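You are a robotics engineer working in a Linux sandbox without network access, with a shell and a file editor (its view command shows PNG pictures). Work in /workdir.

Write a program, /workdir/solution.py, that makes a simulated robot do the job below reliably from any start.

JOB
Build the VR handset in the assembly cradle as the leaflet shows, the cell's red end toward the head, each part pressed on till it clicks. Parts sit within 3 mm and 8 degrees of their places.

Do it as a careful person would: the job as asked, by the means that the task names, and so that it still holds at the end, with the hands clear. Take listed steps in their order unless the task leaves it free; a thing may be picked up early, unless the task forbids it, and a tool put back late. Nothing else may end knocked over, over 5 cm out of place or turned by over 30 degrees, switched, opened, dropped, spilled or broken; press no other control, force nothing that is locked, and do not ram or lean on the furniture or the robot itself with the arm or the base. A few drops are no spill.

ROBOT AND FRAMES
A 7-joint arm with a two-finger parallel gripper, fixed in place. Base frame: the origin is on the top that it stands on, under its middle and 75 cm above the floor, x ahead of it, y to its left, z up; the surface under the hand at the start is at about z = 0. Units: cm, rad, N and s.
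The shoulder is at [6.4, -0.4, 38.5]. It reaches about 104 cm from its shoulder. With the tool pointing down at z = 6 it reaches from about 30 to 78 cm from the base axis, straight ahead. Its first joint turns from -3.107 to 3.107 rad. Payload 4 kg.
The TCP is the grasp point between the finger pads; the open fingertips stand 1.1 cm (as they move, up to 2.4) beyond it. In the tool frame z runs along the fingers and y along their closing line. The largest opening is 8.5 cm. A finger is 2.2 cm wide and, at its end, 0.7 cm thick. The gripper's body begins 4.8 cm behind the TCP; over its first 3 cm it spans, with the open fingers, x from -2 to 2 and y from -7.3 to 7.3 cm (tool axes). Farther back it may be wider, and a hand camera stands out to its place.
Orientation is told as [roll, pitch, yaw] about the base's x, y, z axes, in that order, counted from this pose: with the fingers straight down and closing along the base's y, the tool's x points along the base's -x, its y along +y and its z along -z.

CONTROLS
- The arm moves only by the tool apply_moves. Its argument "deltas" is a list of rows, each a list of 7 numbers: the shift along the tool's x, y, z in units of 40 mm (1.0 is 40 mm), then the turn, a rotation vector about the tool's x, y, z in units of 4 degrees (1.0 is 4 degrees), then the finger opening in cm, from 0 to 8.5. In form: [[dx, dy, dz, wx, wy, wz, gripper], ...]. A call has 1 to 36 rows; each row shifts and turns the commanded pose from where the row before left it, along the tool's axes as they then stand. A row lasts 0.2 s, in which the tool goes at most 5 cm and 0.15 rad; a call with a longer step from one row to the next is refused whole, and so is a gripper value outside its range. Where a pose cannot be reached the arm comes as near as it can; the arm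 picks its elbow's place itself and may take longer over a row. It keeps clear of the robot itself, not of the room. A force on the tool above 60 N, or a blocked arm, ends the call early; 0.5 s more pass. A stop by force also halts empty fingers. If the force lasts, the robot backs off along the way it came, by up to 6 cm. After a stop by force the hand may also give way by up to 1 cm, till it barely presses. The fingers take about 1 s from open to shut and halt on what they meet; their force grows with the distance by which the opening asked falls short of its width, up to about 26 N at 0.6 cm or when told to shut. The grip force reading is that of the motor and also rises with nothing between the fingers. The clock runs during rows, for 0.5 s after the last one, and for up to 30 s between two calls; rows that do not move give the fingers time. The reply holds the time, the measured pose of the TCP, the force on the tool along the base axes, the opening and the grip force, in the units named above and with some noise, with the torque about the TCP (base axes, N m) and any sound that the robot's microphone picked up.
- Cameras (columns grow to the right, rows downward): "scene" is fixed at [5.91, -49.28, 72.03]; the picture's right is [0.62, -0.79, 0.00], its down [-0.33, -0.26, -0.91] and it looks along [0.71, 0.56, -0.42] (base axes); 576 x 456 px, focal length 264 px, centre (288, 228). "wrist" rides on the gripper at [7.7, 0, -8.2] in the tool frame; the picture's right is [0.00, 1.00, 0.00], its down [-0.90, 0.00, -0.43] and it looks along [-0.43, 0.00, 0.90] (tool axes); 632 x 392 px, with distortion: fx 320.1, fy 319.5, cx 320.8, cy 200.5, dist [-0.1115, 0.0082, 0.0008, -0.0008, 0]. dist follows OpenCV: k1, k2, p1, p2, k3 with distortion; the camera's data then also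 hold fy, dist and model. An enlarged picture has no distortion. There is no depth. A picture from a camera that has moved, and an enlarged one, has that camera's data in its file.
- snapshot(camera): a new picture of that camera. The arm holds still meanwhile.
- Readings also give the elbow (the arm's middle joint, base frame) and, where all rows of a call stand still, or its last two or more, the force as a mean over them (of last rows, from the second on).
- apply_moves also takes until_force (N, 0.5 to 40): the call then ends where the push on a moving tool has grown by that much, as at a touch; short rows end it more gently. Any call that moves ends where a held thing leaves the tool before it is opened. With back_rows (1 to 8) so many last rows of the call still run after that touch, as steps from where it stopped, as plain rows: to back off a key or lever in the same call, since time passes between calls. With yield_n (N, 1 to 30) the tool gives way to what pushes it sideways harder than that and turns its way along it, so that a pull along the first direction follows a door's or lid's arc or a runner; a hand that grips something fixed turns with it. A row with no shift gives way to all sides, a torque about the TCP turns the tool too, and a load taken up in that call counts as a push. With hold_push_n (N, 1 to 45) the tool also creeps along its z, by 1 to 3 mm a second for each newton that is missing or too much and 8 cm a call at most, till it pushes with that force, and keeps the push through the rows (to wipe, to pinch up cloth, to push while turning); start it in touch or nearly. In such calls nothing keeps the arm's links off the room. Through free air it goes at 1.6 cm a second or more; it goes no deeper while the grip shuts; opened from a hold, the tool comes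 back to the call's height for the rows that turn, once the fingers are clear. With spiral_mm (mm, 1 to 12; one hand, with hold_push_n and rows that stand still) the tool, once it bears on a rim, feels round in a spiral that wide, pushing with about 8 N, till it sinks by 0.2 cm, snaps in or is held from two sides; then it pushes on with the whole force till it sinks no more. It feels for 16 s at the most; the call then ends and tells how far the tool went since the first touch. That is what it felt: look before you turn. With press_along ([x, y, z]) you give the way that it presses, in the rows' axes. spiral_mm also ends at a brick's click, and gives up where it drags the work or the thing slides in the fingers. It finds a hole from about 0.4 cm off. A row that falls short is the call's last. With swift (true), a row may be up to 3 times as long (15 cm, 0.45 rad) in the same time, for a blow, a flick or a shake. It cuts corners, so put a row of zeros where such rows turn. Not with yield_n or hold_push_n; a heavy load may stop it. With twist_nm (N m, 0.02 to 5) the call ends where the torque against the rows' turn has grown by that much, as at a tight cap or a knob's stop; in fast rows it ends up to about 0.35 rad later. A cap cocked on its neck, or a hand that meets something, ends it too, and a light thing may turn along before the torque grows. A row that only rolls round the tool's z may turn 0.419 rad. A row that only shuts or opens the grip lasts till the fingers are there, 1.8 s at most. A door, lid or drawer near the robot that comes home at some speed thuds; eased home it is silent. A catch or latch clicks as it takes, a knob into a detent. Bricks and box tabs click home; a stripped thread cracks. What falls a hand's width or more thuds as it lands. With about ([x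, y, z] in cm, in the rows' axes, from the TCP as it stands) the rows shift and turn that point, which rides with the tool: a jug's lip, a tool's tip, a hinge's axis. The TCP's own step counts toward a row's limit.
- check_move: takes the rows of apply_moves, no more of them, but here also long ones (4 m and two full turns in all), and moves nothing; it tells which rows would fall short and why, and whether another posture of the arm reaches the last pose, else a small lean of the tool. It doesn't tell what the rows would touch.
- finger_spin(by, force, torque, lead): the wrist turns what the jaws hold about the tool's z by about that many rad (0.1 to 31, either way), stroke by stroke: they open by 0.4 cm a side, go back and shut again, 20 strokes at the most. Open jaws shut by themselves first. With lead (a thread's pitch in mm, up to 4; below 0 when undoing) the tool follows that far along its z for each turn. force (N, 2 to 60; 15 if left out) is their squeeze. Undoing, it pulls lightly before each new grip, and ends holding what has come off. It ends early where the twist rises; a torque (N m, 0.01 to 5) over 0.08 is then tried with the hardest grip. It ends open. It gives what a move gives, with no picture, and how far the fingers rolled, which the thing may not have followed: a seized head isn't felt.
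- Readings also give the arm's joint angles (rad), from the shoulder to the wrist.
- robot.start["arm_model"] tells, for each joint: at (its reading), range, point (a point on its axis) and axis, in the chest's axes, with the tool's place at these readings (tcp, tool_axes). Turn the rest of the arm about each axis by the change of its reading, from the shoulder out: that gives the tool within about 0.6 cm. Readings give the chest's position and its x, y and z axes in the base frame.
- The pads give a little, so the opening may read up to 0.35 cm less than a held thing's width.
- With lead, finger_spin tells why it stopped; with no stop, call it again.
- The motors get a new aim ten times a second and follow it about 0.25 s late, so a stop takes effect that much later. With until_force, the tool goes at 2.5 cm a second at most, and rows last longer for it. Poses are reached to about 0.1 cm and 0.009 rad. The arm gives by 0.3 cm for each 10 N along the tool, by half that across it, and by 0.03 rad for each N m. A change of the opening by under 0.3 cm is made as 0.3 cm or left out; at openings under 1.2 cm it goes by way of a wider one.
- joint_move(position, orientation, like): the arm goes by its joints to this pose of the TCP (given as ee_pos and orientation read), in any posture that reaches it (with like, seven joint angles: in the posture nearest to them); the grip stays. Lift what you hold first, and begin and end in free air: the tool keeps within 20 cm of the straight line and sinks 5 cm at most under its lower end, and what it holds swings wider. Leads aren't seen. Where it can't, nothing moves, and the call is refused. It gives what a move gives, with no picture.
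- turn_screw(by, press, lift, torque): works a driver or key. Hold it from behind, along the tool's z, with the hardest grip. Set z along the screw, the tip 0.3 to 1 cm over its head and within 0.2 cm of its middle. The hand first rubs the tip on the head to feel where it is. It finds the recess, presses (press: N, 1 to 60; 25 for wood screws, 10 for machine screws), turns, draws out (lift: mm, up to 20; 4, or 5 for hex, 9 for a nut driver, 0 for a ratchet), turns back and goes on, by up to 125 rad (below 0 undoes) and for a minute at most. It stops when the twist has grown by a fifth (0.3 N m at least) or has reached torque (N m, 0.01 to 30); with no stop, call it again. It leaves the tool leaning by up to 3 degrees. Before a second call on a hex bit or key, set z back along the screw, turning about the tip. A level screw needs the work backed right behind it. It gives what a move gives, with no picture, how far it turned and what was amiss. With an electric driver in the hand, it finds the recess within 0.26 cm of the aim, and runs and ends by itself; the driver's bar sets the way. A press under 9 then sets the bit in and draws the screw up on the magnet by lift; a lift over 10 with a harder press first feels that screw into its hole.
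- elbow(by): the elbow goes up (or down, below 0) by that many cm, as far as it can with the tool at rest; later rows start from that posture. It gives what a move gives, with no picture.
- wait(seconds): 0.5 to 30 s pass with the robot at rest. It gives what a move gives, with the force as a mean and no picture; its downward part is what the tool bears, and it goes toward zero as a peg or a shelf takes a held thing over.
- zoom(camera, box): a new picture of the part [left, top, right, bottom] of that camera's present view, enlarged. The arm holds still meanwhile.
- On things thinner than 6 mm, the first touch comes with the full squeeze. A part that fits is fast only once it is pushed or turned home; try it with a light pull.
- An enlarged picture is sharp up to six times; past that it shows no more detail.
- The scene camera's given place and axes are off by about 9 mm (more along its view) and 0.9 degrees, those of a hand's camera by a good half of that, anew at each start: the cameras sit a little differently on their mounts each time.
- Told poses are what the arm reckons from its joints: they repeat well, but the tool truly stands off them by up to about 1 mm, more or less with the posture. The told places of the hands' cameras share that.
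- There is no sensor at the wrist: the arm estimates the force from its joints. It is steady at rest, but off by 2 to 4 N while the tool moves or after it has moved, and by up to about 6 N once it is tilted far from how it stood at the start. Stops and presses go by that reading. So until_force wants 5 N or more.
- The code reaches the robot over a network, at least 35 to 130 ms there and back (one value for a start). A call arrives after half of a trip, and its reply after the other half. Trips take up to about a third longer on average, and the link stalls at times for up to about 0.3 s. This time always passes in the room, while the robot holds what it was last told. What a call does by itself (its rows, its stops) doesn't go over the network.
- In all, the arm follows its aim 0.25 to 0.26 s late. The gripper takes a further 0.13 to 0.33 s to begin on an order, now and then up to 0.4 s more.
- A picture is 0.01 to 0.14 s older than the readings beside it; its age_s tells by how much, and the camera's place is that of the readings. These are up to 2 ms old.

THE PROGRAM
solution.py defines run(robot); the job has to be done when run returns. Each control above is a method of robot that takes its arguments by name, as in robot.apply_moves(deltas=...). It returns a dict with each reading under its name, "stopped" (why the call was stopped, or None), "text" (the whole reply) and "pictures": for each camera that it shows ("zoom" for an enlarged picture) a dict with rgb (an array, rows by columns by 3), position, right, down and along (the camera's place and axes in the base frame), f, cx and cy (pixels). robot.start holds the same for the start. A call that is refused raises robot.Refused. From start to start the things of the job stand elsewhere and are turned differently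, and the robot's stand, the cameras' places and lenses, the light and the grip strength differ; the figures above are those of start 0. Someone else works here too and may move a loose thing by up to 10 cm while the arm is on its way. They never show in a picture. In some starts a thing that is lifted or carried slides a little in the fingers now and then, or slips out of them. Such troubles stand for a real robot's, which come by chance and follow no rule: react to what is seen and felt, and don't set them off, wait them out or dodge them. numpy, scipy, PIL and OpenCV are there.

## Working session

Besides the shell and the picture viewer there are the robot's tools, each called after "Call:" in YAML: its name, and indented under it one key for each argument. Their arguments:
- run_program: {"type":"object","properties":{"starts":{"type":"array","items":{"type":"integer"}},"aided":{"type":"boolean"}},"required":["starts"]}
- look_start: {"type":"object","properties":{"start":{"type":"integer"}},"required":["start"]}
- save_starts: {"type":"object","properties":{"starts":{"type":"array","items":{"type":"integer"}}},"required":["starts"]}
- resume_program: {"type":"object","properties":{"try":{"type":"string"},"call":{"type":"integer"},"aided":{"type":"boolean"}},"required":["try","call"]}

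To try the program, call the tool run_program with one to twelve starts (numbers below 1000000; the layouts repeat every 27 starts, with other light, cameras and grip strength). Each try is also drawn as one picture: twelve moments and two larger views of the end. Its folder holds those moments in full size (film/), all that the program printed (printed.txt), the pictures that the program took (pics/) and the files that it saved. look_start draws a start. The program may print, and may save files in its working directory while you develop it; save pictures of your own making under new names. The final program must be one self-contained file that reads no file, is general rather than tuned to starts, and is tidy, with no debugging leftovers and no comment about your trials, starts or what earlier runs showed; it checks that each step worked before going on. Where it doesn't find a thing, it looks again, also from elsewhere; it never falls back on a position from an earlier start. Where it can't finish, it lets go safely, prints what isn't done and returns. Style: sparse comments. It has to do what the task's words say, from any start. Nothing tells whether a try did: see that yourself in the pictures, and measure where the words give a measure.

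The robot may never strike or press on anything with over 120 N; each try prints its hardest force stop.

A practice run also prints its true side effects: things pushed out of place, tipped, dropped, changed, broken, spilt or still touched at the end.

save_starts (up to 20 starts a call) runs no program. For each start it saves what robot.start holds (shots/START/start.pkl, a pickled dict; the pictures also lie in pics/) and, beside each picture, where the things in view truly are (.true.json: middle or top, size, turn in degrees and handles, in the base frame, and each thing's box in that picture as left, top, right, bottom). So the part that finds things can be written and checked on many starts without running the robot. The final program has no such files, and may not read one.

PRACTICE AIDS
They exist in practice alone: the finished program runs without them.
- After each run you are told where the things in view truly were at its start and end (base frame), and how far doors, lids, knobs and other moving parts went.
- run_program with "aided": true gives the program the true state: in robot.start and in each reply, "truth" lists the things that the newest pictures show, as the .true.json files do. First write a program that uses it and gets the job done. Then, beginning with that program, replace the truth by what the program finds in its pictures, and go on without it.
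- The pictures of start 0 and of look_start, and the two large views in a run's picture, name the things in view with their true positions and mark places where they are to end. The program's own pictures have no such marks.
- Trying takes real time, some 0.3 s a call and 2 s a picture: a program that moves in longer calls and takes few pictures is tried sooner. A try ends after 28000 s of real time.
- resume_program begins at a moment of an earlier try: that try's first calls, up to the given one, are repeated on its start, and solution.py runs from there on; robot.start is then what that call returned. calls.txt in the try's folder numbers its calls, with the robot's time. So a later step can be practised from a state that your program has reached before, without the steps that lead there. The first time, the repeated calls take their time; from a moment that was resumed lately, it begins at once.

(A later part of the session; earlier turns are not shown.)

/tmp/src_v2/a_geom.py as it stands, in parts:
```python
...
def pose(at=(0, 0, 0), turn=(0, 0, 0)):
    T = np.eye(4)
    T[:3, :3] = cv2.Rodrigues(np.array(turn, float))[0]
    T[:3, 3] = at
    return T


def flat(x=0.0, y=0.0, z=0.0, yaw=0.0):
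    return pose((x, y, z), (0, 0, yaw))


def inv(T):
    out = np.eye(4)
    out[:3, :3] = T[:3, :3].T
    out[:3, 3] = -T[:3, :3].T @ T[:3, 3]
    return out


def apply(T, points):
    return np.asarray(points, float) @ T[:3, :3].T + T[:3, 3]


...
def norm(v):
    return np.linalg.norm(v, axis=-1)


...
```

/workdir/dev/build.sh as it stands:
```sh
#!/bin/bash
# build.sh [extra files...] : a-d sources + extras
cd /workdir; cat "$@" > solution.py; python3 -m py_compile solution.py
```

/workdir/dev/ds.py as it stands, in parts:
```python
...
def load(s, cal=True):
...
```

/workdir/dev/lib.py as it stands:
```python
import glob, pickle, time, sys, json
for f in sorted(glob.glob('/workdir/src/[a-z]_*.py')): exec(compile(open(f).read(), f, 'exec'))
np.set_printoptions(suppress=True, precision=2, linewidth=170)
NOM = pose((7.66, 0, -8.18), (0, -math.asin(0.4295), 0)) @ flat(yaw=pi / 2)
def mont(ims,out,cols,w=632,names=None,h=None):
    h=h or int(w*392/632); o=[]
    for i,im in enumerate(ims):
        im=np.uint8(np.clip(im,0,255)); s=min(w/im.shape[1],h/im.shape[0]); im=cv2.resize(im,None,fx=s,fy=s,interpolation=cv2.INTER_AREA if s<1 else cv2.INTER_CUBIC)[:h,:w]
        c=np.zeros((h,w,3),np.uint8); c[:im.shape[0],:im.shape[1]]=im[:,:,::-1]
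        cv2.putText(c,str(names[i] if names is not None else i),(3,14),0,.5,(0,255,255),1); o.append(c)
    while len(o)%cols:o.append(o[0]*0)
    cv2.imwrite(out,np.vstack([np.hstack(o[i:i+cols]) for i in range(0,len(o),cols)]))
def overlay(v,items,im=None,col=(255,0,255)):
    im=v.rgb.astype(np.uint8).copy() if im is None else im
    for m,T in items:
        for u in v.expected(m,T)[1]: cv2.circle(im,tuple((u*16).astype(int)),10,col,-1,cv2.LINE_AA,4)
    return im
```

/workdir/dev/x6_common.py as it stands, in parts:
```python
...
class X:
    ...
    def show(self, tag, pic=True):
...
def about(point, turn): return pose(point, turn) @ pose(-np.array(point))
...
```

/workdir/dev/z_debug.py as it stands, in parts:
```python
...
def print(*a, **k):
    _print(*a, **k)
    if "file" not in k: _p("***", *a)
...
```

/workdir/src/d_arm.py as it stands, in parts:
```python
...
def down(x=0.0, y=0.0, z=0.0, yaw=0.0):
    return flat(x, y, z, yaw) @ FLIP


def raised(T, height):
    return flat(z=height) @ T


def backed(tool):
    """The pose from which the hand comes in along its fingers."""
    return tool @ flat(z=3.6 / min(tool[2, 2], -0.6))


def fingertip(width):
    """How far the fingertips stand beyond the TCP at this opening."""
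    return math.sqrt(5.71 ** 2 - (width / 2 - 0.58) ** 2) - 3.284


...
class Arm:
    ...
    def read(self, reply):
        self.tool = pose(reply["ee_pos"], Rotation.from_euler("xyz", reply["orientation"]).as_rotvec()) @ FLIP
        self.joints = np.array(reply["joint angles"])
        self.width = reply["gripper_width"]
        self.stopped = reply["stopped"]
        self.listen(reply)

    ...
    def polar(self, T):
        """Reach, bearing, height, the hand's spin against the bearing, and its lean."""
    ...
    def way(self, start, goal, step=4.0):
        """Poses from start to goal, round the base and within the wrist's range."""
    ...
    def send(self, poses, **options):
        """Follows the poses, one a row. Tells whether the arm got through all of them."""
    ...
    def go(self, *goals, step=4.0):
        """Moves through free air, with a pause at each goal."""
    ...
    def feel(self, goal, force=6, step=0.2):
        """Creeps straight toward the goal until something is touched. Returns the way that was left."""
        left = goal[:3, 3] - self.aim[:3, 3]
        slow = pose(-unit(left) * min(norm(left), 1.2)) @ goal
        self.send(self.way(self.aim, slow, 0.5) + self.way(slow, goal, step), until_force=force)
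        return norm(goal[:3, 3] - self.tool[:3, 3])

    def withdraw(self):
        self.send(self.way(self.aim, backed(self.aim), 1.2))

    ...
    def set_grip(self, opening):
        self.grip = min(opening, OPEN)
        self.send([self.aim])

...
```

```bash
cd /workdir
cat runs/033_start79/printed.txt; grep -n "triangulate\|MOVE\|cal " runs/030_start79/trace.txt | head -12; grep -n "triangulate\|MOVE\|cal " runs/030_start68/trace.txt | head -12; python3 - <<'E'
import json,glob
for n in (14,25):
    for f in glob.glob(f'shots/{n}/pics/*scene*.true.json'):
        d=json.load(open(f)); d=d if isinstance(d,list) else d.get('things',d)
        for t in d:
            if t['name'] in('circuit board','face plate','assembly cradle','lower shell'): print(n,t)
E
```

```text
start z4.69 F [1.5, 0.4, 1.1] M [-0.19, 0.23, 0.25] w 2.69 circ [55.2, -2.2, 2.2] y-38.0 t4 face [54.7, -3.7, 1.0] y-143.0 t1
tilted z6.33 F [1.6, 0.8, -1.1] M [-0.04, 0.35, 0.12] w 2.69 circ [54.7, -3.5, 4.3] y-37.0 t29 face [54.5, -4.4, 2.5] y-145.0 t25
bend 0.1 z5.58 F [1.4, 0.5, 0.9] M [-0.22, 0.53, 0.16] w 2.73 circ [54.9, -3.2, 3.5] y-39.0 t24 face [54.6, -4.2, 1.7] y-145.0 t19
bend 0.2 z5.39 F [0.0, -4.1, 12.1] M [-0.39, 0.82, 0.28] w 2.73 circ [55.0, -3.1, 3.2] y-38.0 t19 face [54.6, -4.2, 1.5] y-143.0 t15
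bend 0.3 z4.89 F [1.6, 0.0, -0.4] M [0.04, 0.32, 0.23] w 0.0 circ [56.0, -1.2, 2.2] y-46.0 t4 face [55.4, -2.7, 0.9] y-151.0 t0
bend 0.45 z4.77 F [-0.2, -1.4, 13.3] M [0.0, 0.4, 0.33] w 0.0 circ [56.3, -0.8, 2.2] y-47.0 t5 face [55.6, -2.3, 0.9] y-152.0 t0
more z4.67 F [0.3, -0.2, 17.4] M [0.15, 0.2, 0.21] w 0.0 circ [56.4, -0.8, 2.2] y-48.0 t5 face [55.7, -2.2, 0.9] y-153.0 t0
lifted z7.84 F [1.2, 0.0, -0.8] M [-0.02, 0.15, 0.22] w 0.0 circ [56.4, -0.7, 2.2] y-48.0 t5 face [55.7, -2.2, 0.9] y-153.0 t0
1:  30 cal [40.2  28.58  0.  ] y-0.0 t0.0 [-0.03  0.19 -0.02 -0.88 -0.27 -0.05] 0.9988
24:  50 triangulate #15 circuit board 0.83 [34.1  17.54  1.44] y-95.3 t2.9
44:  58 triangulate #17 face plate 0.89 [32.59 17.16  0.08] y159.5 t0.3
45:  58 MOVE circuit board strip cost 13.1 open 4.2 blockers ['stick module'] held [ 0.9   0.   -3.23 -0.16  0.   -3.14]
46:  58 MOVE stick module park cost 6.3 open 3.1 blockers [] held [ 0.   -0.   -2.87  0.   -0.    1.57]
56:  94 MOVE circuit board strip cost 3.1 open 4.2 blockers [] held [ 0.9   0.   -3.23 -0.16  0.   -3.14]
78:  127 triangulate #24 circuit board 0.85 [41.08 22.14  1.66] y15.7 t4.6
79:  127 MOVE circuit board strip cost 1.9 open 4.2 blockers [] held [ 1.1  -0.   -3.02  0.   -0.   -3.14]
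109:  162 triangulate #31 circuit board 0.81 [40.69 22.46  1.62] y15.7 t4.6
110:  162 MOVE circuit board strip cost 1.9 open 4.2 blockers [] held [ 1.1  -0.   -3.02  0.   -0.   -3.14]
1:  35 cal [ 45.05 -18.84  -0.  ] y-45.0 t0.0 [-0.29  0.03  0.09 -0.17 -0.16  0.15] 1.0053
26:  56 triangulate #15 circuit board 0.89 [ 18.87 -21.24   1.59] y-117.0 t3.8
46:  71 triangulate #18 face plate 0.74 [ 17.57 -18.18   0.04] y-11.4 t0.2
58:  80 triangulate #20 cell 0.91 [ 36.21 -12.11   0.34] y157.5 t12.2
59:  80 MOVE circuit board strip cost 1.3 open 4.2 blockers [] held [ 0.9  -0.   -3.23 -0.16  0.   -3.14]
88:  122 triangulate #24 face plate 0.89 [ 25.16 -27.9    0.1 ] y52.5 t0.2
102:  132 triangulate #27 circuit board 0.89 [ 28.6  -27.91   1.56] y-48.3 t3.2
103:  132 MOVE circuit board strip cost 0.7 open 4.2 blockers [] held [ 0.9  -0.   -3.23 -0.16  0.   -3.14]
123:  174 MOVE lower shell fit cost 1.3 open 5.1 blockers [] held [-0.3   0.   -2.89 -0.    0.   -3.14]
147:  207 triangulate #36 lower shell 0.90 [ 45.37 -19.51   1.18] y-47.1 t4.7
148:  207 MOVE lower shell fit cost 0.7 open 5.1 blockers [] held [-0.69 -0.   -2.99 -0.31  0.   -3.13]
14 {'name': 'lower shell', 'centre': [48.9, -46.3, 1.0], 'size': [15.1, 5.8, 2.0], 'yaw': 155.0, 'tilt': 0, 'foot_top_z': [0.0, 2.1], 'box': [365, 278, 425, 317]}
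14 {'name': 'circuit board', 'centre': [18.8, -21.2, 2.1], 'size': [4.3, 4.3, 1.3], 'yaw': -117.0, 'tilt': 3, 'foot_top_z': [1.3, 3.0], 'box': [277, 211, 294, 224]}
14 {'name': 'face plate', 'centre': [17.6, -18.2, 0.9], 'size': [5.8, 5.8, 1.8], 'yaw': -11.0, 'tilt': 0, 'foot_top_z': [0.0, 1.8], 'box': [271, 201, 292, 218]}
25 {'name': 'lower shell', 'centre': [59.9, 26.6, 1.0], 'size': [15.1, 5.8, 2.0], 'yaw': 104.0, 'tilt': 0, 'foot_top_z': [0.0, 2.1], 'box': [248, 187, 298, 235]}
25 {'name': 'circuit board', 'centre': [34.0, 17.5, 2.1], 'size': [4.3, 4.3, 1.3], 'yaw': -95.0, 'tilt': 2, 'foot_top_z': [1.4, 2.9], 'box': [359, 248, 385, 270]}
25 {'name': 'face plate', 'centre': [32.5, 17.1, 0.9], 'size': [5.8, 5.8, 1.8], 'yaw': 159.0, 'tilt': 0, 'foot_top_z': [0.0, 1.8], 'box': [362, 249, 397, 280]}
```

View /workdir/runs/033_start79/m.png

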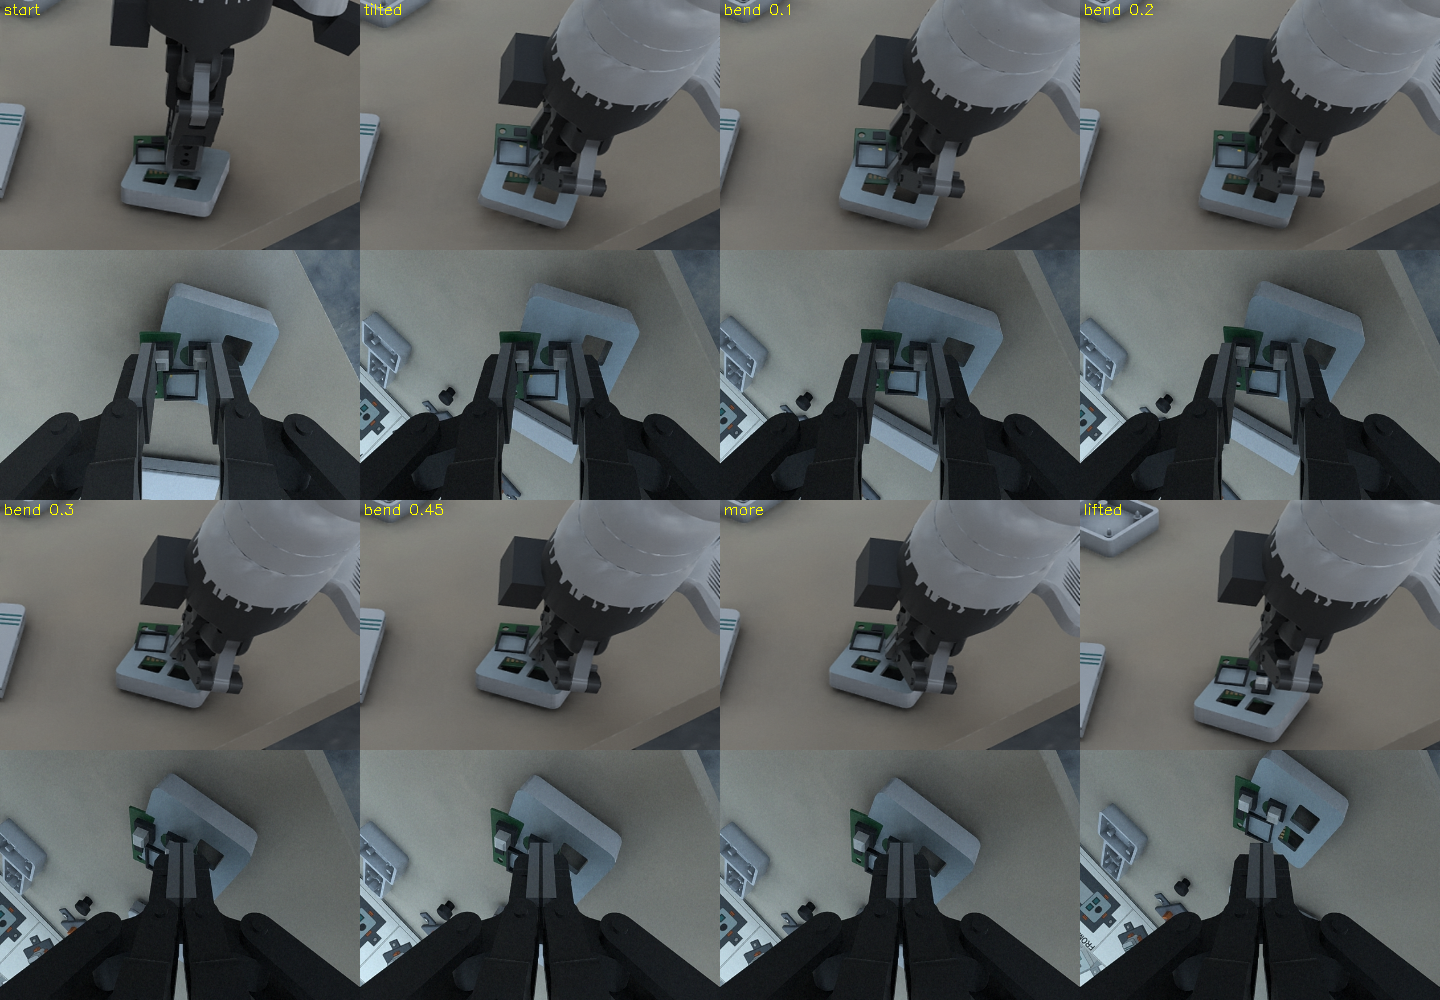

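```bash
cd /workdir && sed -n 56,135p runs/030_start79/trace.txt | grep -v "recognise\|seat_fits" | cut -c1-170; rm -f view/a.png; python3 dev/dbg.py 3 500 030_79:14r,15r,23r,24r,30r,31r
```

```text
  94 MOVE circuit board strip cost 3.1 open 4.2 blockers [] held [ 0.9   0.   -3.23 -0.16  0.   -3.14]
  102 pick at [32.12  0.53  8.18 -2.19  0.03 -0.07] j [ 0.46  0.71 -0.05  2.35 -0.51  0.01 -1.65]
  102 aim_grasp #21 circuit board 0.88 [34.14 17.55  1.45] y-95.2 t2.4 d [-0.02  0.04  0.   -0.43  0.13  0.14]
  105 pick feel left 0.06 z4.56 F[-1.1, -0.1, -0.6] w4.2 g0.1 
  107 set_grip z4.69 F[0.7, 0.8, 0.6] w2.69 g38.5    
  113 strip at [42.43  0.55  7.61 -0.29  0.06  0.05] j [ 0.29  0.86 -0.32  1.88  0.37  0.52 -0.58]
  116 strip feel left 0.10 z4.70 F[0.0, 0.6, 3.0] w2.69 g38.6 
  118 strip feel left 5.86 z5.56 F[1.1, -4.9, 12.5] w0.53 g36.7 
  118 *** lower shell: the circuit board does not come off the face plate
  119 set_grip z5.37 F[-0.3, 0.1, 1.3] w0.0 g29.0   stopped in row 1: the held thing left the tool; the commanded pose is now the measured one 
  121 look at [43.13  0.58 30.64 -0.06  0.   -0.  ] j [ 0.21  0.44 -0.52  1.7   0.25  1.06 -0.29]
  121 sight circuit board ['0.22 [40.76 21.96]', '0.22 [40.76 21.95]']
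  124 look at [37.44  0.57  9.93 -0.04  0.   -0.  ] j [ 0.36  0.73 -0.28  2.1   0.52  0.38 -0.54]
  127 look at [43.63  0.56 11.73 -0.04  0.02  0.6 ] j [ 0.48  1.1  -0.14  1.19  0.09  1.46 -0.1 ]
  127 triangulate #24 circuit board 0.85 [41.08 22.14  1.66] y15.7 t4.6
  127 MOVE circuit board strip cost 1.9 open 4.2 blockers [] held [ 1.1  -0.   -3.02  0.   -0.   -3.14]
  132 pick at [42.21  0.55  8.31 -0.27  0.06 -0.05] j [ 0.41  0.78 -0.12  1.99  0.04  0.32 -0.26]
  132 aim_grasp #25 circuit board 0.85 [41.1  22.14  1.65] y15.6 t4.5 d [ 0.01 -0.01 -0.02 -0.19 -0.14 -0.07]
  136 pick feel left 0.05 z4.72 F[-0.1, 0.4, -0.7] w4.2 g0.0 
  137 set_grip z4.72 F[0.8, 0.1, -0.8] w2.69 g38.5    
  140 strip at [42.43  0.55  7.75 -0.27  0.06 -0.05] j [ 0.42  0.8  -0.11  1.99  0.04  0.32 -0.26]
  143 strip feel left 0.03 z4.76 F[-0.2, 0.7, -0.5] w2.69 g38.8 
  145 strip feel left 5.88 z5.75 F[0.6, -5.1, 13.0] w0.0 g28.9 
  145 *** lower shell: the circuit board does not come off the face plate
  146 set_grip z5.75 F[0.9, -5.7, 17.0] w0.0 g28.2    
  149 look at [42.91  0.55 30.67 -0.55  0.    0.  ] j [ 0.52  0.39 -0.04  1.71  0.02  1.04 -0.56]
  149 sight circuit board []
  151 look at [48.96  0.39 30.61 -0.39  0.   -0.  ] j [ 0.38  0.51 -0.01  1.51  0.    1.12 -0.39]
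  151 sight circuit board ['0.16 [39.99 22.54]']
  154 look at [31.49  0.65 30.61 -0.13  0.   -0.  ] j [ 0.47  0.15 -0.19  2.05  0.03  0.94 -0.16]
  154 sight circuit board ['0.18 [40.75 22.46]', '0.13 [40.74 22.37]']
  156 look at [57.19  0.66 30.65 -0.14  0.01 -0.  ] j [ 0.58  0.71 -0.15  1.16  0.1   1.28 -0.21]
  156 sight circuit board ['0.51 [39.93 21.8 ]']
  159 look at [36.67  0.58 10.03 -0.05 -0.   -0.  ] j [ 0.51  0.7  -0.08  2.13  0.18  0.32 -0.22]
  162 look at [43.54  0.57 11.76 -0.05  0.03  0.59] j [ 0.5   1.09 -0.12  1.2   0.07  1.45 -0.09]
  162 triangulate #31 circuit board 0.81 [40.69 22.46  1.62] y15.7 t4.6
  162 MOVE circuit board strip cost 1.9 open 4.2 blockers [] held [ 1.1  -0.   -3.02  0.   -0.   -3.14]
  168 pick at [42.12  0.56  8.26 -0.28  0.07 -0.05] j [ 0.43  0.78 -0.1   2.    0.01  0.32 -0.24]
  168 aim_grasp #32 circuit board 0.87 [40.71 22.48  1.61] y15.8 t4.5 d [ 0.03  0.01 -0.01 -0.14 -0.04  0.08]
  172 pick feel left 0.06 z4.61 F[-0.2, 0.7, 0.9] w4.2 g0.1 
  174 set_grip z4.66 F[0.0, 0.9, 0.7] w2.69 g38.9    
  176 strip at [42.49  0.56  7.64 -0.28  0.06 -0.05] j [ 0.45  0.8  -0.09  1.99  0.01  0.3  -0.24]
  179 strip feel left 0.09 z4.68 F[-0.1, 0.8, -0.2] w2.69 g38.9 
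  181 strip feel left 5.63 z4.80 F[0.7, -1.0, -0.6] w2.73 g38.8 
  181 *** lower shell: the circuit board does not come off the face plate
  182 set_grip z4.80 F[-0.3, -1.3, 0.6] w2.73 g38.5    
  185 let_go at [56.24  0.19  5.88 -0.19 -0.   -0.  ] j [ 0.2   1.01  0.01  1.42 -0.01  0.71 -0.18]
  186 lower feel left 3.31 z6.12 F[-0.8, 3.5, 4.8] w2.69 g38.8 
  189 set_grip z6.24 F[-0.2, 1.0, -1.9] w3.89 g0.0    
  192 look at [56.73  0.2  31.03 -0.19  0.    0.  ] j [ 0.2   0.69  0.01  1.18 -0.01  1.28 -0.19]
  192 sight circuit board []
  194 look at [59.48  0.32 29.65 -0.32 -0.09 -0.28] j [ 0.41  0.58  0.07  1.47  0.09  0.82 -0.42]
  194 sight circuit board []
  196 look at [48.96  0.39 30.71 -0.39  0.   -0.  ] j [ 0.39  0.51  0.    1.51 -0.    1.12 -0.39]
  196 sight circuit board []
  199 look at [65.16  0.03 30.64 -0.55  0.    0.  ] j [ 0.07  0.93  0.14  0.7  -0.12  1.51 -0.5 ]
  199 sight circuit board []
  201 look at [45.12  0.05 30.66 -0.56  0.01 -0.  ] j [ 0.13  0.43  0.14  1.65 -0.07  1.07 -0.5 ]
  201 sight circuit board []
  204 look at [66.21  0.55 29.54 -0.55 -0.16 -0.26] j [ 0.67  0.75  0.07  1.14  0.15  1.01 -0.69]
  204 sight circuit board []
  206 look at [56.97  0.65 30.73 -0.65  0.    0.  ] j [ 0.64  0.69 -0.02  1.17  0.02  1.28 -0.66]
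```

View /workdir/view/a.png

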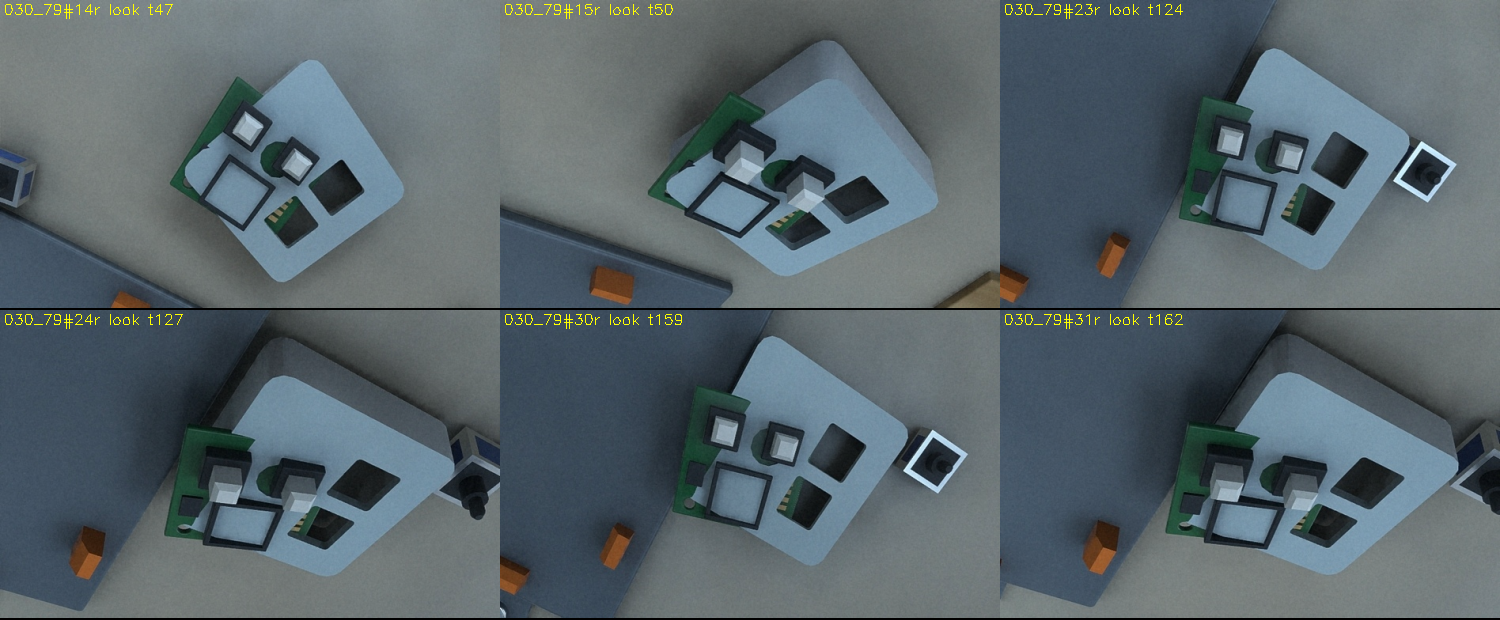

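```bash
cd /workdir && cat > dev/x7.py <<'E'
def setup(x):
    arm = x.arm; r = math.radians
    if arm.tool[1, 3] > 0: return flat(32.59, 17.16, 0, r(159.5)), flat(34.14, 17.55, 1.45, r(-95.2)), flat(40.2, 28.58), pi
    return flat(17.57, -18.18, 0, r(-11.4)), flat(18.87, -21.24, 1.59, r(-117)), flat(45.05, -18.84, 0, r(-45)), pi / 2
def run(robot):
    x = X(robot); arm = x.arm
    plate, board, cradle, yaw = setup(x)
    held = inv(arm.tool) @ plate
    tool = cradle @ flat(5.64 - 2.9 - 0.4, 0, 0.62, yaw) @ inv(held)
    print(arm.polar(arm.tool), arm.polar(tool))
    arm.go(raised(arm.aim, 4), raised(tool, 3.5), step=2); arm.feel(tool); x.show("set")
    for k in range(7):
        ok = arm.send(arm.way(arm.aim, pose(cradle[:3, 0] * 0.7) @ arm.aim, 0.2)); x.show(f"pull {k}")
        if not ok: print(arm.stopped); break
E
dev/build.sh src/[a-e]*.py dev/x6_common.py dev/x7.py
```

```text
(no output)
```

Call:
resume_program:
  try: "030_start79"
  call: 52
  aided: true

```text
start 79: the program ran to its end; ended at 128 s after 26 calls; force stops 0; side effects: hc board is still touched; picture: runs/035_start79/film.png
truly, at the start (base frame, cm): lower shell middle [59.9, 26.6, 1.0], turned 104.0 degrees; circuit board middle [34.0, 17.5, 2.1], turned -95.0 degrees; stick module middle [41.8, 22.5, 1.2], turned 97.0 degrees; face plate middle [32.5, 17.1, 0.9], turned 159.0 degrees; thumb cap middle [52.1, 18.2, 0.8], turned -3.0 degrees; battery cell middle [30.0, 4.2, 0.7], turned 112.0 degrees; battery cover middle [47.1, 6.3, 0.8], turned 45.0 degrees
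truly, at the end (base frame, cm): lower shell middle [59.9, 26.6, 1.0], turned 104.0 degrees; circuit board middle [46.4, 29.3, 3.4], turned -96.0 degrees; stick module middle [44.2, 16.6, 1.2], turned 90.0 degrees; square key middle [35.5, 36.4, 1.0], turned 147.0 degrees; face plate middle [45.1, 28.3, 4.7], turned -83.0 degrees; thumb cap middle [52.1, 18.2, 0.8], turned -3.0 degrees; battery cell middle [30.0, 4.2, 0.7], turned 112.0 degrees; battery cover middle [47.1, 6.3, 0.8], turned 45.0 degrees; leaflet middle [45.3, 45.5, 14.2], turned 2.0 degrees; parts rest middle [16.5, 21.5, 0.8], turned 0.0 degrees; blue binder middle [81.5, 28.5, 9.2], turned 0.0 degrees; green binder middle [85.9, 28.5, 9.2], turned 0.0 degrees; orange binder middle [90.3, 28.5, 9.2], turned 0.0 degrees
[32.38  0.53  4.67 -2.19  0.04 -0.07] [47.44  0.64  5.29 -1.94  0.05 -0.06]
set z5.33 F [0.1, -0.5, -1.5] M [0.0, 0.14, 0.1] w 2.69 circ [43.8, 29.4, 2.8] y-75.0 t4 face [42.5, 28.5, 1.6] y180.0 t2
pull 0 z5.29 F [-5.2, -1.0, 7.9] M [-0.46, 0.18, 0.06] w 2.69 circ [44.1, 29.4, 2.8] y-75.0 t3 face [42.7, 28.4, 1.6] y180.0 t3
pull 1 z5.29 F [-11.1, -0.3, 2.7] M [-0.3, 0.83, 0.22] w 2.69 circ [44.2, 29.4, 2.9] y-74.0 t1 face [42.7, 28.5, 1.7] y180.0 t6
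pull 2 z5.42 F [-18.5, -0.7, 5.7] M [-0.29, 1.02, 0.14] w 2.73 circ [44.3, 29.4, 3.1] y-75.0 t7 face [42.8, 28.5, 2.0] y-180.0 t12
pull 3 z6.33 F [4.3, -5.3, 12.8] M [-0.14, 0.36, 0.09] w 0.0 circ [46.5, 29.4, 3.4] y-93.0 t85 face [45.1, 28.4, 4.6] y-89.0 t91
pull 4 z6.29 F [-0.5, 0.2, 1.6] M [-0.21, 0.06, -0.01] w 0.0 circ [46.4, 29.3, 3.4] y-96.0 t86 face [45.1, 28.3, 4.7] y-83.0 t91
None
```

Call:
resume_program:
  try: "030_start68"
  call: 47
  aided: true

```text
start 68: the program ran to its end; ended at 121 s after 34 calls; force stops 0; side effects: hc board is still touched; picture: runs/036_start68/film.png
truly, at the start (base frame, cm): lower shell middle [48.9, -46.3, 1.0], turned 155.0 degrees; circuit board middle [18.8, -21.2, 2.1], turned -117.0 degrees; stick module middle [37.1, -20.7, 1.2], turned 135.0 degrees; face plate middle [17.6, -18.2, 0.9], turned -11.0 degrees; battery cell middle [36.0, -12.2, 1.0], turned 158.0 degrees; battery cover middle [57.9, -33.9, 0.8], turned 126.0 degrees; leaflet middle [64.9, -18.0, 14.2], turned -51.0 degrees; parts rest middle [23.3, -7.1, 0.8], turned -45.0 degrees
truly, at the end (base frame, cm): lower shell middle [48.9, -46.3, 1.0], turned 155.0 degrees; circuit board middle [53.3, -24.4, 3.5], turned -59.0 degrees; face plate middle [49.7, -23.4, 3.6], turned 41.0 degrees; battery cell middle [36.0, -12.2, 1.0], turned 158.0 degrees; battery cover middle [57.9, -33.9, 0.8], turned 126.0 degrees; leaflet middle [64.9, -18.0, 14.2], turned -51.0 degrees; blue binder middle [74.2, -48.1, 9.2], turned -45.0 degrees; green binder middle [77.4, -51.2, 9.2], turned -45.0 degrees; parts rest middle [23.3, -7.1, 0.8], turned -45.0 degrees; orange binder middle [80.5, -54.3, 9.2], turned -45.0 degrees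; slotted sorter middle [82.0, -55.9, 2.5], turned -45.0 degrees; red binder middle [83.6, -57.4, 9.2], turned -45.0 degrees
[25.27 -1.07  4.79 -0.97  0.07 -0.  ] [49.56 -0.46  5.41 -0.59  0.06  0.02]
set z5.40 F [0.0, 0.3, -0.9] M [0.13, -0.08, 0.07] w 2.68 circ [49.9, -21.0, 2.8] y-61.0 t3 face [46.6, -20.3, 1.6] y42.0 t3
pull 0 z5.38 F [-2.8, 3.1, 0.1] M [0.4, 0.26, 0.08] w 2.68 circ [50.2, -21.3, 2.8] y-61.0 t2 face [46.8, -20.5, 1.7] y42.0 t4
pull 1 z5.36 F [-3.5, 4.9, -0.1] M [0.22, 0.2, 0.05] w 2.68 circ [50.6, -21.7, 3.2] y-60.0 t18 face [47.1, -20.7, 2.9] y43.0 t22
pull 2 z5.52 F [1.2, 1.4, -0.8] M [0.06, 0.04, 0.07] w 2.68 circ [51.3, -22.4, 3.5] y-59.0 t26 face [47.8, -21.5, 3.5] y42.0 t30
pull 3 z5.55 F [-0.2, 1.8, -0.2] M [-0.03, -0.14, 0.03] w 2.68 circ [51.8, -22.9, 3.5] y-59.0 t26 face [48.3, -22.0, 3.6] y42.0 t30
pull 4 z5.53 F [-1.0, 1.1, -1.4] M [-0.01, -0.21, 0.06] w 2.68 circ [52.3, -23.4, 3.5] y-59.0 t26 face [48.8, -22.4, 3.6] y41.0 t30
pull 5 z5.53 F [1.3, 1.3, -0.8] M [-0.1, 0.13, 0.01] w 2.68 circ [52.8, -23.9, 3.5] y-59.0 t26 face [49.3, -22.9, 3.5] y41.0 t30
pull 6 z5.57 F [-0.9, 1.9, -2.0] M [-0.19, -0.19, -0.07] w 2.68 circ [53.3, -24.4, 3.5] y-59.0 t26 face [49.8, -23.4, 3.6] y41.0 t30
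```

```bash
cd /workdir && python3 - <<'E'
s=open('dev/x7.py').read()
s=s[:s.index("    for k in range(7)")]+'''    arm.set_grip(4); arm.withdraw()
    P = tool @ held; B = P @ inv(plate) @ board
    stems = apply(inv(cradle) @ B, [(1.1, 1, 0), (1.1, -1, 0)]); stem = stems[np.argmin(stems[:, 0])]; print(stems)
    at = cradle @ down(stem[0] - 0.8 - 1.1, stem[1], 2.42 + fingertip(0), pi)
    arm.grip = 0; arm.go(raised(at, 3)); arm.set_grip(0); arm.feel(raised(at, -0.2)); x.show("down")
    for k in range(9):
        ok = arm.send(arm.way(arm.aim, pose(cradle[:3, 0] * 0.7) @ arm.aim, 0.2)); x.show(f"push {k} {apply(inv(cradle), arm.tool[:3, 3])[0]:.2f}")
        if not ok: print(arm.stopped); break
'''
open('dev/x7.py','w').write(s)
E
dev/build.sh src/[a-e]*.py dev/x6_common.py dev/x7.py
```

```text
(no output)
```

Call:
resume_program:
  try: "030_start79"
  call: 52
  aided: true

```text
start 79: the program ran to its end; ended at 148 s after 46 calls; force stops 0; side effects: hc board is still touched; picture: runs/037_start79/film.png
truly, at the start (base frame, cm): lower shell middle [59.9, 26.6, 1.0], turned 104.0 degrees; circuit board middle [34.0, 17.5, 2.1], turned -95.0 degrees; stick module middle [41.8, 22.5, 1.2], turned 97.0 degrees; face plate middle [32.5, 17.1, 0.9], turned 159.0 degrees; thumb cap middle [52.1, 18.2, 0.8], turned -3.0 degrees; battery cell middle [30.0, 4.2, 0.7], turned 112.0 degrees; battery cover middle [47.1, 6.3, 0.8], turned 45.0 degrees
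truly, at the end (base frame, cm): lower shell middle [59.9, 26.6, 1.0], turned 104.0 degrees; circuit board middle [44.3, 29.8, 3.0], turned -70.0 degrees; stick module middle [44.2, 16.6, 1.2], turned 90.0 degrees; square key middle [35.5, 36.4, 1.0], turned 147.0 degrees; face plate middle [42.7, 28.7, 2.1], turned 180.0 degrees; thumb cap middle [52.1, 18.2, 0.8], turned -3.0 degrees; battery cell middle [30.0, 4.2, 0.7], turned 112.0 degrees; battery cover middle [47.1, 6.3, 0.8], turned 45.0 degrees; leaflet middle [45.3, 45.5, 14.2], turned 2.0 degrees; parts rest middle [16.5, 21.5, 0.8], turned 0.0 degrees; blue binder middle [81.5, 28.5, 9.2], turned 0.0 degrees; green binder middle [85.9, 28.5, 9.2], turned 0.0 degrees
[32.38  0.53  4.67 -2.19  0.04 -0.07] [47.44  0.64  5.29 -1.94  0.05 -0.06]
set z5.33 F [0.4, -0.5, -1.4] M [0.02, 0.17, 0.1] w 2.69 circ [43.8, 29.4, 2.8] y-75.0 t4 face [42.5, 28.5, 1.6] y180.0 t2
[[ 4.91  0.11  2.07]
 [ 2.98 -0.42  2.07]]
down z4.83 F [-1.7, -0.4, 4.9] M [-0.1, 0.12, 0.11] w 0.0 circ [43.8, 29.5, 2.8] y-74.0 t5 face [42.5, 28.5, 1.5] y-179.0 t0
push 0 1.40 z4.83 F [-6.0, -0.5, 7.3] M [-0.08, 0.14, 0.08] w 0.0 circ [44.0, 29.6, 2.8] y-73.0 t4 face [42.7, 28.6, 1.5] y180.0 t0
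push 1 1.49 z4.83 F [-14.2, -0.3, 9.5] M [-0.11, 0.27, 0.03] w 0.0 circ [44.0, 29.7, 2.8] y-71.0 t4 face [42.7, 28.6, 1.5] y180.0 t0
push 2 1.59 z4.88 F [-23.9, -0.4, 12.5] M [-0.09, 0.39, 0.09] w 0.0 circ [44.0, 29.7, 2.8] y-71.0 t4 face [42.7, 28.6, 1.5] y180.0 t0
push 3 1.65 z4.88 F [-32.4, -0.6, 17.5] M [-0.08, 0.55, 0.11] w 0.0 circ [44.0, 29.7, 2.8] y-70.0 t3 face [42.7, 28.6, 1.5] y180.0 t1
push 4 1.71 z4.95 F [-39.3, -0.7, 20.5] M [-0.08, 0.8, 0.12] w 0.0 circ [44.1, 29.7, 2.8] y-70.0 t2 face [42.7, 28.6, 1.6] y-180.0 t2
push 5 1.80 z5.00 F [-42.8, 3.1, 21.7] M [0.02, 0.94, 0.09] w 0.0 circ [44.1, 29.7, 2.8] y-69.0 t1 face [42.7, 28.6, 1.6] y-180.0 t3
push 6 1.88 z5.51 F [-43.9, 5.3, 32.4] M [-0.05, 0.94, 0.14] w 0.0 circ [44.2, 29.6, 3.0] y-70.0 t6 face [42.8, 28.4, 2.0] y-180.0 t12
push 7 2.29 z5.65 F [-0.8, 0.7, 0.0] M [-0.01, 0.07, 0.08] w 0.0 circ [44.3, 29.8, 3.0] y-70.0 t10 face [42.7, 28.7, 2.1] y180.0 t15
None
```

Call:
resume_program:
  try: "030_start68"
  call: 47
  aided: true

```text
start 68: the program crashed; ended at 92 s after 2 calls; force stops 0; side effects: none; picture: runs/038_start68/film.png
truly, at the start (base frame, cm): lower shell middle [48.9, -46.3, 1.0], turned 155.0 degrees; circuit board middle [18.8, -21.2, 2.1], turned -117.0 degrees; stick module middle [37.1, -20.7, 1.2], turned 135.0 degrees; face plate middle [17.6, -18.2, 0.9], turned -11.0 degrees; battery cell middle [36.0, -12.2, 1.0], turned 158.0 degrees; battery cover middle [57.9, -33.9, 0.8], turned 126.0 degrees; leaflet middle [64.9, -18.0, 14.2], turned -51.0 degrees; parts rest middle [23.3, -7.1, 0.8], turned -45.0 degrees
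truly, at the end (base frame, cm): lower shell middle [48.9, -46.3, 1.0], turned 155.0 degrees; circuit board middle [25.4, -25.5, 2.1], turned -97.0 degrees; stick module middle [37.1, -20.7, 1.2], turned 135.0 degrees; square key middle [30.4, -1.9, 1.0], turned -104.0 degrees; face plate middle [23.2, -23.0, 0.9], turned 8.0 degrees; battery cell middle [36.0, -12.2, 1.0], turned 158.0 degrees; battery cover middle [57.9, -33.9, 0.8], turned 126.0 degrees; parts rest middle [23.3, -7.1, 0.8], turned -45.0 degrees; leaflet middle [64.9, -18.0, 14.2], turned -51.0 degrees
[25.27 -1.07  4.79 -0.97  0.07 -0.  ] [49.56 -0.46  5.41 -0.59  0.06  0.02]
Traceback (most recent call last):
  File "solution.py", line 899, in run
    arm.go(raised(arm.aim, 4), raised(tool, 3.5), step=2); arm.feel(tool); x.show("set")
    ~~~~~~^^^^^^^^^^^^^^^^^^^^^^^^^^^^^^^^^^^^^^^^^^^^^^^
  File "solution.py", line 587, in go
    raise Setback(self.stopped)
<run_path>.Setback: stopped in row 10: the held thing left the tool; the commanded pose is now the measured one
```

```bash
cd /workdir && grep -n "key" runs/030_start79/trace.txt | head -5; python3 - <<'E'
s=open('dev/x7.py').read()
s=s[:s.index("def run")]
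open('dev/x7_setup.py','w').write(s)
import json,glob
for f in glob.glob(f'shots/25/pics/*.true.json'):
    d=json.load(open(f)); d=d if isinstance(d,list) else d.get('things',d)
    for t in d:
        if 'key' in t['name']: print(t)
E
```

```text
12:  30 sight first key ['0.68 [35.64 36.44]', '0.64 [35.63 36.44]', '0.59 [16.65 32.23]']
13:  30 sight second key ['0.59 [16.65 32.23]', '0.08 [32.79 16.68]', '0.08 [31.19 16.77]']
175:  276 *** Stopped, as the circuit board is nowhere to be seen. Not fitted: lower shell, circuit board, stick module, first key, second key, face plate, thumb cap, cell, battery cover.
{'name': 'square key', 'centre': [16.6, 32.1, 1.0], 'size': [1.3, 1.3, 1.9], 'yaw': 12.0, 'tilt': 0, 'foot_top_z': [0.0, 1.9]}
{'name': 'square key', 'centre': [35.5, 36.4, 1.0], 'size': [1.3, 1.3, 1.9], 'yaw': 147.0, 'tilt': 0, 'foot_top_z': [0.0, 1.9], 'box': [344, 36, 362, 53]}
{'name': 'square key', 'centre': [16.6, 32.1, 1.0], 'size': [1.3, 1.3, 1.9], 'yaw': 12.0, 'tilt': 0, 'foot_top_z': [0.0, 1.9], 'box': [384, 369, 397, 382]}
{'name': 'square key', 'centre': [35.5, 36.4, 1.0], 'size': [1.3, 1.3, 1.9], 'yaw': 147.0, 'tilt': 0, 'foot_top_z': [0.0, 1.9], 'box': [300, 302, 307, 312]}
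```

```bash
cd /workdir && cat > dev/x8.py <<'E'
def run(robot):
    x = X(robot); arm = x.arm
    plate, board, cradle, yaw = setup(x)
    held = inv(arm.tool) @ plate; first = arm.aim
    arm.set_grip(4); arm.withdraw()
    k = down(16.6, 32.15, 0.9 + fingertip(1.3), math.radians(192))
    arm.go(raised(k, 5)); arm.feel(k); arm.set_grip(0)
    to = cradle @ down(0.5, -3.75, 0.6 + 0.9 + fingertip(1.3), pi)
    arm.go(raised(k, 5), raised(to, 4)); arm.feel(to); arm.set_grip(4); arm.withdraw()
    arm.go(backed(first)); arm.feel(first); arm.set_grip(0)
    P = cradle @ flat(-0.12, -7.45, 0, -pi / 2)
    P = P @ about((2.45, 0, 0), (0, 0.145, 0))
    tool = P @ inv(held)
    arm.go(raised(arm.aim, 4), raised(tool, 3.5), step=2); arm.feel(tool); x.show("set")
    arm.set_grip(4); arm.withdraw(); x.show("free")
    p = apply(P, (-1.2, 2.1, 1.8))
    at = down(*p[:2], p[2] + 0.15 + fingertip(0), -pi / 2)
    arm.grip = 0; arm.go(raised(at, 3)); arm.set_grip(0); arm.feel(raised(at, -0.5)); x.show("down")
    for k in range(7):
        ok = arm.send(arm.way(arm.aim, raised(arm.aim, -0.4), 0.2)); x.show(f"push {k}")
        if not ok: print(arm.stopped); break
    arm.withdraw(); arm.withdraw(); arm.set_grip(4); x.show("end")
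E
dev/build.sh src/[a-e]*.py dev/x6_common.py dev/x7_setup.py dev/x8.py
```

```text
(no output)
```

Call:
resume_program:
  try: "030_start79"
  call: 52
  aided: true

```text
start 79: the program crashed; ended at 122 s after 7 calls; force stops 0; side effects: none; picture: runs/039_start79/film.png
truly, at the start (base frame, cm): lower shell middle [59.9, 26.6, 1.0], turned 104.0 degrees; circuit board middle [34.0, 17.5, 2.1], turned -95.0 degrees; stick module middle [41.8, 22.5, 1.2], turned 97.0 degrees; face plate middle [32.5, 17.1, 0.9], turned 159.0 degrees; thumb cap middle [52.1, 18.2, 0.8], turned -3.0 degrees; battery cell middle [30.0, 4.2, 0.7], turned 112.0 degrees; battery cover middle [47.1, 6.3, 0.8], turned 45.0 degrees
truly, at the end (base frame, cm): lower shell middle [59.9, 26.6, 1.0], turned 104.0 degrees; circuit board middle [34.1, 17.6, 2.2], turned -94.0 degrees; stick module middle [44.2, 16.6, 1.2], turned 90.0 degrees; square key middle [37.7, 26.7, 1.6], turned 2.0 degrees; square key middle [35.5, 36.4, 1.0], turned 147.0 degrees; face plate middle [32.6, 17.1, 0.9], turned 160.0 degrees; thumb cap middle [52.1, 18.2, 0.8], turned -3.0 degrees; battery cell middle [30.0, 4.2, 0.7], turned 112.0 degrees; battery cover middle [47.1, 6.3, 0.8], turned 45.0 degrees; leaflet middle [45.3, 45.5, 14.2], turned 2.0 degrees; parts rest middle [16.5, 21.5, 0.8], turned 0.0 degrees; blue binder middle [81.5, 28.5, 9.2], turned 0.0 degrees
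Traceback (most recent call last):
  File "solution.py", line 901, in run
    arm.go(raised(k, 5), raised(to, 4)); arm.feel(to); arm.set_grip(4); arm.withdraw()
    ~~~~~~^^^^^^^^^^^^^^^^^^^^^^^^^^^^^
  File "solution.py", line 587, in go
    raise Setback(self.stopped)
<run_path>.Setback: stopped in row 12: the held thing left the tool; the commanded pose is now the measured one
```

View /workdir/runs/039_start79/m.png

```text
The path /workdir/runs/039_start79/m.png does not exist. Please provide a valid path.
```

Call:
resume_program:
  try: "030_start79"
  call: 52
  aided: true

```text
start 79: the program crashed; ended at 122 s after 7 calls; force stops 0; side effects: none; picture: runs/040_start79/film.png
truly, at the start (base frame, cm): lower shell middle [59.9, 26.6, 1.0], turned 104.0 degrees; circuit board middle [34.0, 17.5, 2.1], turned -95.0 degrees; stick module middle [41.8, 22.5, 1.2], turned 97.0 degrees; face plate middle [32.5, 17.1, 0.9], turned 159.0 degrees; thumb cap middle [52.1, 18.2, 0.8], turned -3.0 degrees; battery cell middle [30.0, 4.2, 0.7], turned 112.0 degrees; battery cover middle [47.1, 6.3, 0.8], turned 45.0 degrees
truly, at the end (base frame, cm): lower shell middle [59.9, 26.6, 1.0], turned 104.0 degrees; circuit board middle [34.1, 17.6, 2.2], turned -94.0 degrees; stick module middle [44.2, 16.6, 1.2], turned 90.0 degrees; square key middle [35.3, 28.1, 1.6], turned 3.0 degrees; square key middle [35.5, 36.4, 1.0], turned 147.0 degrees; face plate middle [32.6, 17.1, 0.9], turned 160.0 degrees; thumb cap middle [52.1, 18.2, 0.8], turned -3.0 degrees; battery cell middle [30.0, 4.2, 0.7], turned 112.0 degrees; battery cover middle [47.1, 6.3, 0.8], turned 45.0 degrees; leaflet middle [45.3, 45.5, 14.2], turned 2.0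 degrees; parts rest middle [16.5, 21.5, 0.8], turned 0.0 degrees; blue binder middle [81.5, 28.5, 9.2], turned 0.0 degrees
Traceback (most recent call last):
  File "solution.py", line 901, in run
    arm.go(raised(k, 5), raised(to, 4)); arm.feel(to); arm.set_grip(4); arm.withdraw()
    ~~~~~~^^^^^^^^^^^^^^^^^^^^^^^^^^^^^
  File "solution.py", line 587, in go
    raise Setback(self.stopped)
<run_path>.Setback: stopped in row 12: the held thing left the tool; the commanded pose is now the measured one
```

```bash
cd /workdir && python3 - <<'E'
s=open('dev/x8.py').read()
a=s.index("    arm.go(raised(k, 5)); arm.feel(k)"); b=s.index("    arm.go(backed(first))")
s=s[:a]+'''    to = cradle @ down(0.5, -3.75, 0.6 + 0.9 + fingertip(1.3), pi)
    for _ in range(3):
        arm.go(raised(k, 5)); arm.feel(k); arm.set_grip(0)
        try: arm.go(raised(k, 5), raised(to, 4)); break
        except Setback:
            arm.set_grip(4); arm.go(raised(arm.aim, 3)); r = robot.snapshot(camera="wrist")
            t = min((t for t in r["truth"] if t["name"] == "square key"), key=lambda t: norm(np.array(t["centre"]) - arm.tool[:3, 3])); print(t)
            k = down(*t["centre"][:2], t["centre"][2] - 0.1 + fingertip(1.3), math.radians(t["yaw"] + 180))
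    arm.feel(to); arm.set_grip(4); arm.withdraw()
'''+s[b:]
open('dev/x8.py','w').write(s)
E
dev/build.sh src/[a-e]*.py dev/x6_common.py dev/x7_setup.py dev/x8.py
```

```text
(no output)
```

Call:
resume_program:
  try: "030_start79"
  call: 52
  aided: true

```text
start 79: the program ran to its end; ended at 178 s after 63 calls; force stops 0; side effects: none; picture: runs/041_start79/film.png
truly, at the start (base frame, cm): lower shell middle [59.9, 26.6, 1.0], turned 104.0 degrees; circuit board middle [34.0, 17.5, 2.1], turned -95.0 degrees; stick module middle [41.8, 22.5, 1.2], turned 97.0 degrees; face plate middle [32.5, 17.1, 0.9], turned 159.0 degrees; thumb cap middle [52.1, 18.2, 0.8], turned -3.0 degrees; battery cell middle [30.0, 4.2, 0.7], turned 112.0 degrees; battery cover middle [47.1, 6.3, 0.8], turned 45.0 degrees
truly, at the end (base frame, cm): lower shell middle [59.9, 26.6, 1.0], turned 104.0 degrees; circuit board middle [38.1, 21.6, 2.2], turned 29.0 degrees; stick module middle [44.2, 16.6, 1.2], turned 90.0 degrees; square key middle [40.8, 25.4, 1.6], turned -2.0 degrees; face plate middle [39.4, 20.5, 0.9], turned -82.0 degrees; thumb cap middle [52.1, 18.2, 0.8], turned -3.0 degrees; battery cell middle [30.0, 4.2, 0.7], turned 112.0 degrees; battery cover middle [47.1, 6.3, 0.8], turned 45.0 degrees; leaflet middle [45.3, 45.5, 14.2], turned 2.0 degrees; parts rest middle [16.5, 21.5, 0.8], turned 0.0 degrees; blue binder middle [81.5, 28.5, 9.2], turned 0.0 degrees; green binder middle [85.9, 28.5, 9.2], turned 0.0 degrees
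set z5.19 F [0.5, 0.8, -0.1] M [-0.25, 0.11, 0.26] w 2.73 circ [39.1, 22.0, 2.7] y15.0 t11 face [40.1, 20.8, 1.3] y-91.0 t6
free z8.74 F [0.0, 0.4, -0.5] M [-0.15, 0.06, 0.02] w 3.99 circ [39.1, 22.0, 2.7] y15.0 t12 face [40.1, 20.9, 1.2] y-91.0 t8
down z4.57 F [-0.2, 0.4, 4.5] M [-0.16, -0.05, 0.16] w 0.0 circ [39.2, 21.9, 2.9] y21.0 t14 face [40.1, 20.8, 1.4] y-88.0 t12
push 0 z4.48 F [-0.8, -0.6, 12.7] M [-0.14, 0.02, 0.15] w 0.0 circ [39.3, 21.9, 3.0] y21.0 t14 face [40.2, 20.8, 1.4] y-88.0 t12
push 1 z4.42 F [-0.3, -1.1, 19.1] M [-0.24, 0.13, 0.15] w 0.0 circ [39.4, 22.0, 3.0] y22.0 t15 face [40.2, 20.8, 1.4] y-88.0 t13
push 2 z4.34 F [0.3, -0.7, 24.7] M [-0.34, 0.19, 0.17] w 0.0 circ [39.4, 22.0, 3.1] y23.0 t17 face [40.2, 20.8, 1.5] y-87.0 t16
push 3 z4.21 F [0.5, -1.2, 31.9] M [-0.47, 0.21, 0.14] w 0.0 circ [39.5, 22.0, 3.2] y25.0 t19 face [40.3, 20.8, 1.6] y-86.0 t19
push 4 z4.14 F [2.3, -0.2, 38.1] M [-0.64, 0.23, 0.11] w 0.0 circ [39.7, 22.0, 3.3] y27.0 t23 face [40.4, 20.7, 1.7] y-84.0 t23
push 5 z3.79 F [7.7, 1.4, 35.7] M [-0.6, -0.04, 0.14] w 0.0 circ [40.2, 22.0, 3.7] y32.0 t35 face [40.6, 20.7, 2.1] y-82.0 t35
push 6 z3.76 F [6.1, 0.9, 43.3] M [-0.65, 0.08, 0.15] w 0.0 circ [40.2, 22.0, 3.8] y32.0 t36 face [40.5, 20.7, 2.1] y-82.0 t36
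end z8.76 F [-0.5, 0.4, -0.3] M [-0.16, -0.02, -0.08] w 3.99 circ [38.1, 21.6, 2.2] y29.0 t4 face [39.4, 20.5, 0.9] y-82.0 t0
```

```bash
cd /workdir && sed -n 68,86p runs/041_start79/calls.txt | cut -c1-150; cat > dev/x9.py <<'E'
def run(robot):
    x = X(robot); arm = x.arm
    cradle = flat(40.2, 28.58)
    P = cradle @ flat(-0.12, -7.45, 0, -pi / 2) @ about((2.45, 0, 0), (0, 0.14, 0))
    at = P @ down(-0.15, 0.05, 1.8 + fingertip(4), 0.59)
    arm.go(raised(at, 3)); arm.feel(raised(at, -0.5)); x.show("down")
    for k in range(9):
        ok = arm.send(arm.way(arm.aim, raised(arm.aim, -0.35), 0.2)); x.show(f"push {k}")
        if not ok: print(arm.stopped); break
    arm.withdraw(); arm.withdraw(); arm.set_grip(4); x.show("end")
E
dev/build.sh src/[a-e]*.py dev/x6_common.py dev/x9.py
```

```text
68 144.3 s wait
69 144.4 s zoom
70 144.5 s zoom
71 145.7 s apply_moves
72 147.1 s apply_moves
73 148.2 s wait
74 148.3 s zoom
75 148.4 s zoom
76 151.4 s apply_moves
77 152.2 s apply_moves
78 155.2 s apply_moves
79 156.3 s wait
80 156.4 s zoom
81 156.5 s zoom
82 157.5 s apply_moves
83 158.6 s wait
84 158.7 s zoom
85 158.8 s zoom
86 159.8 s apply_moves
```

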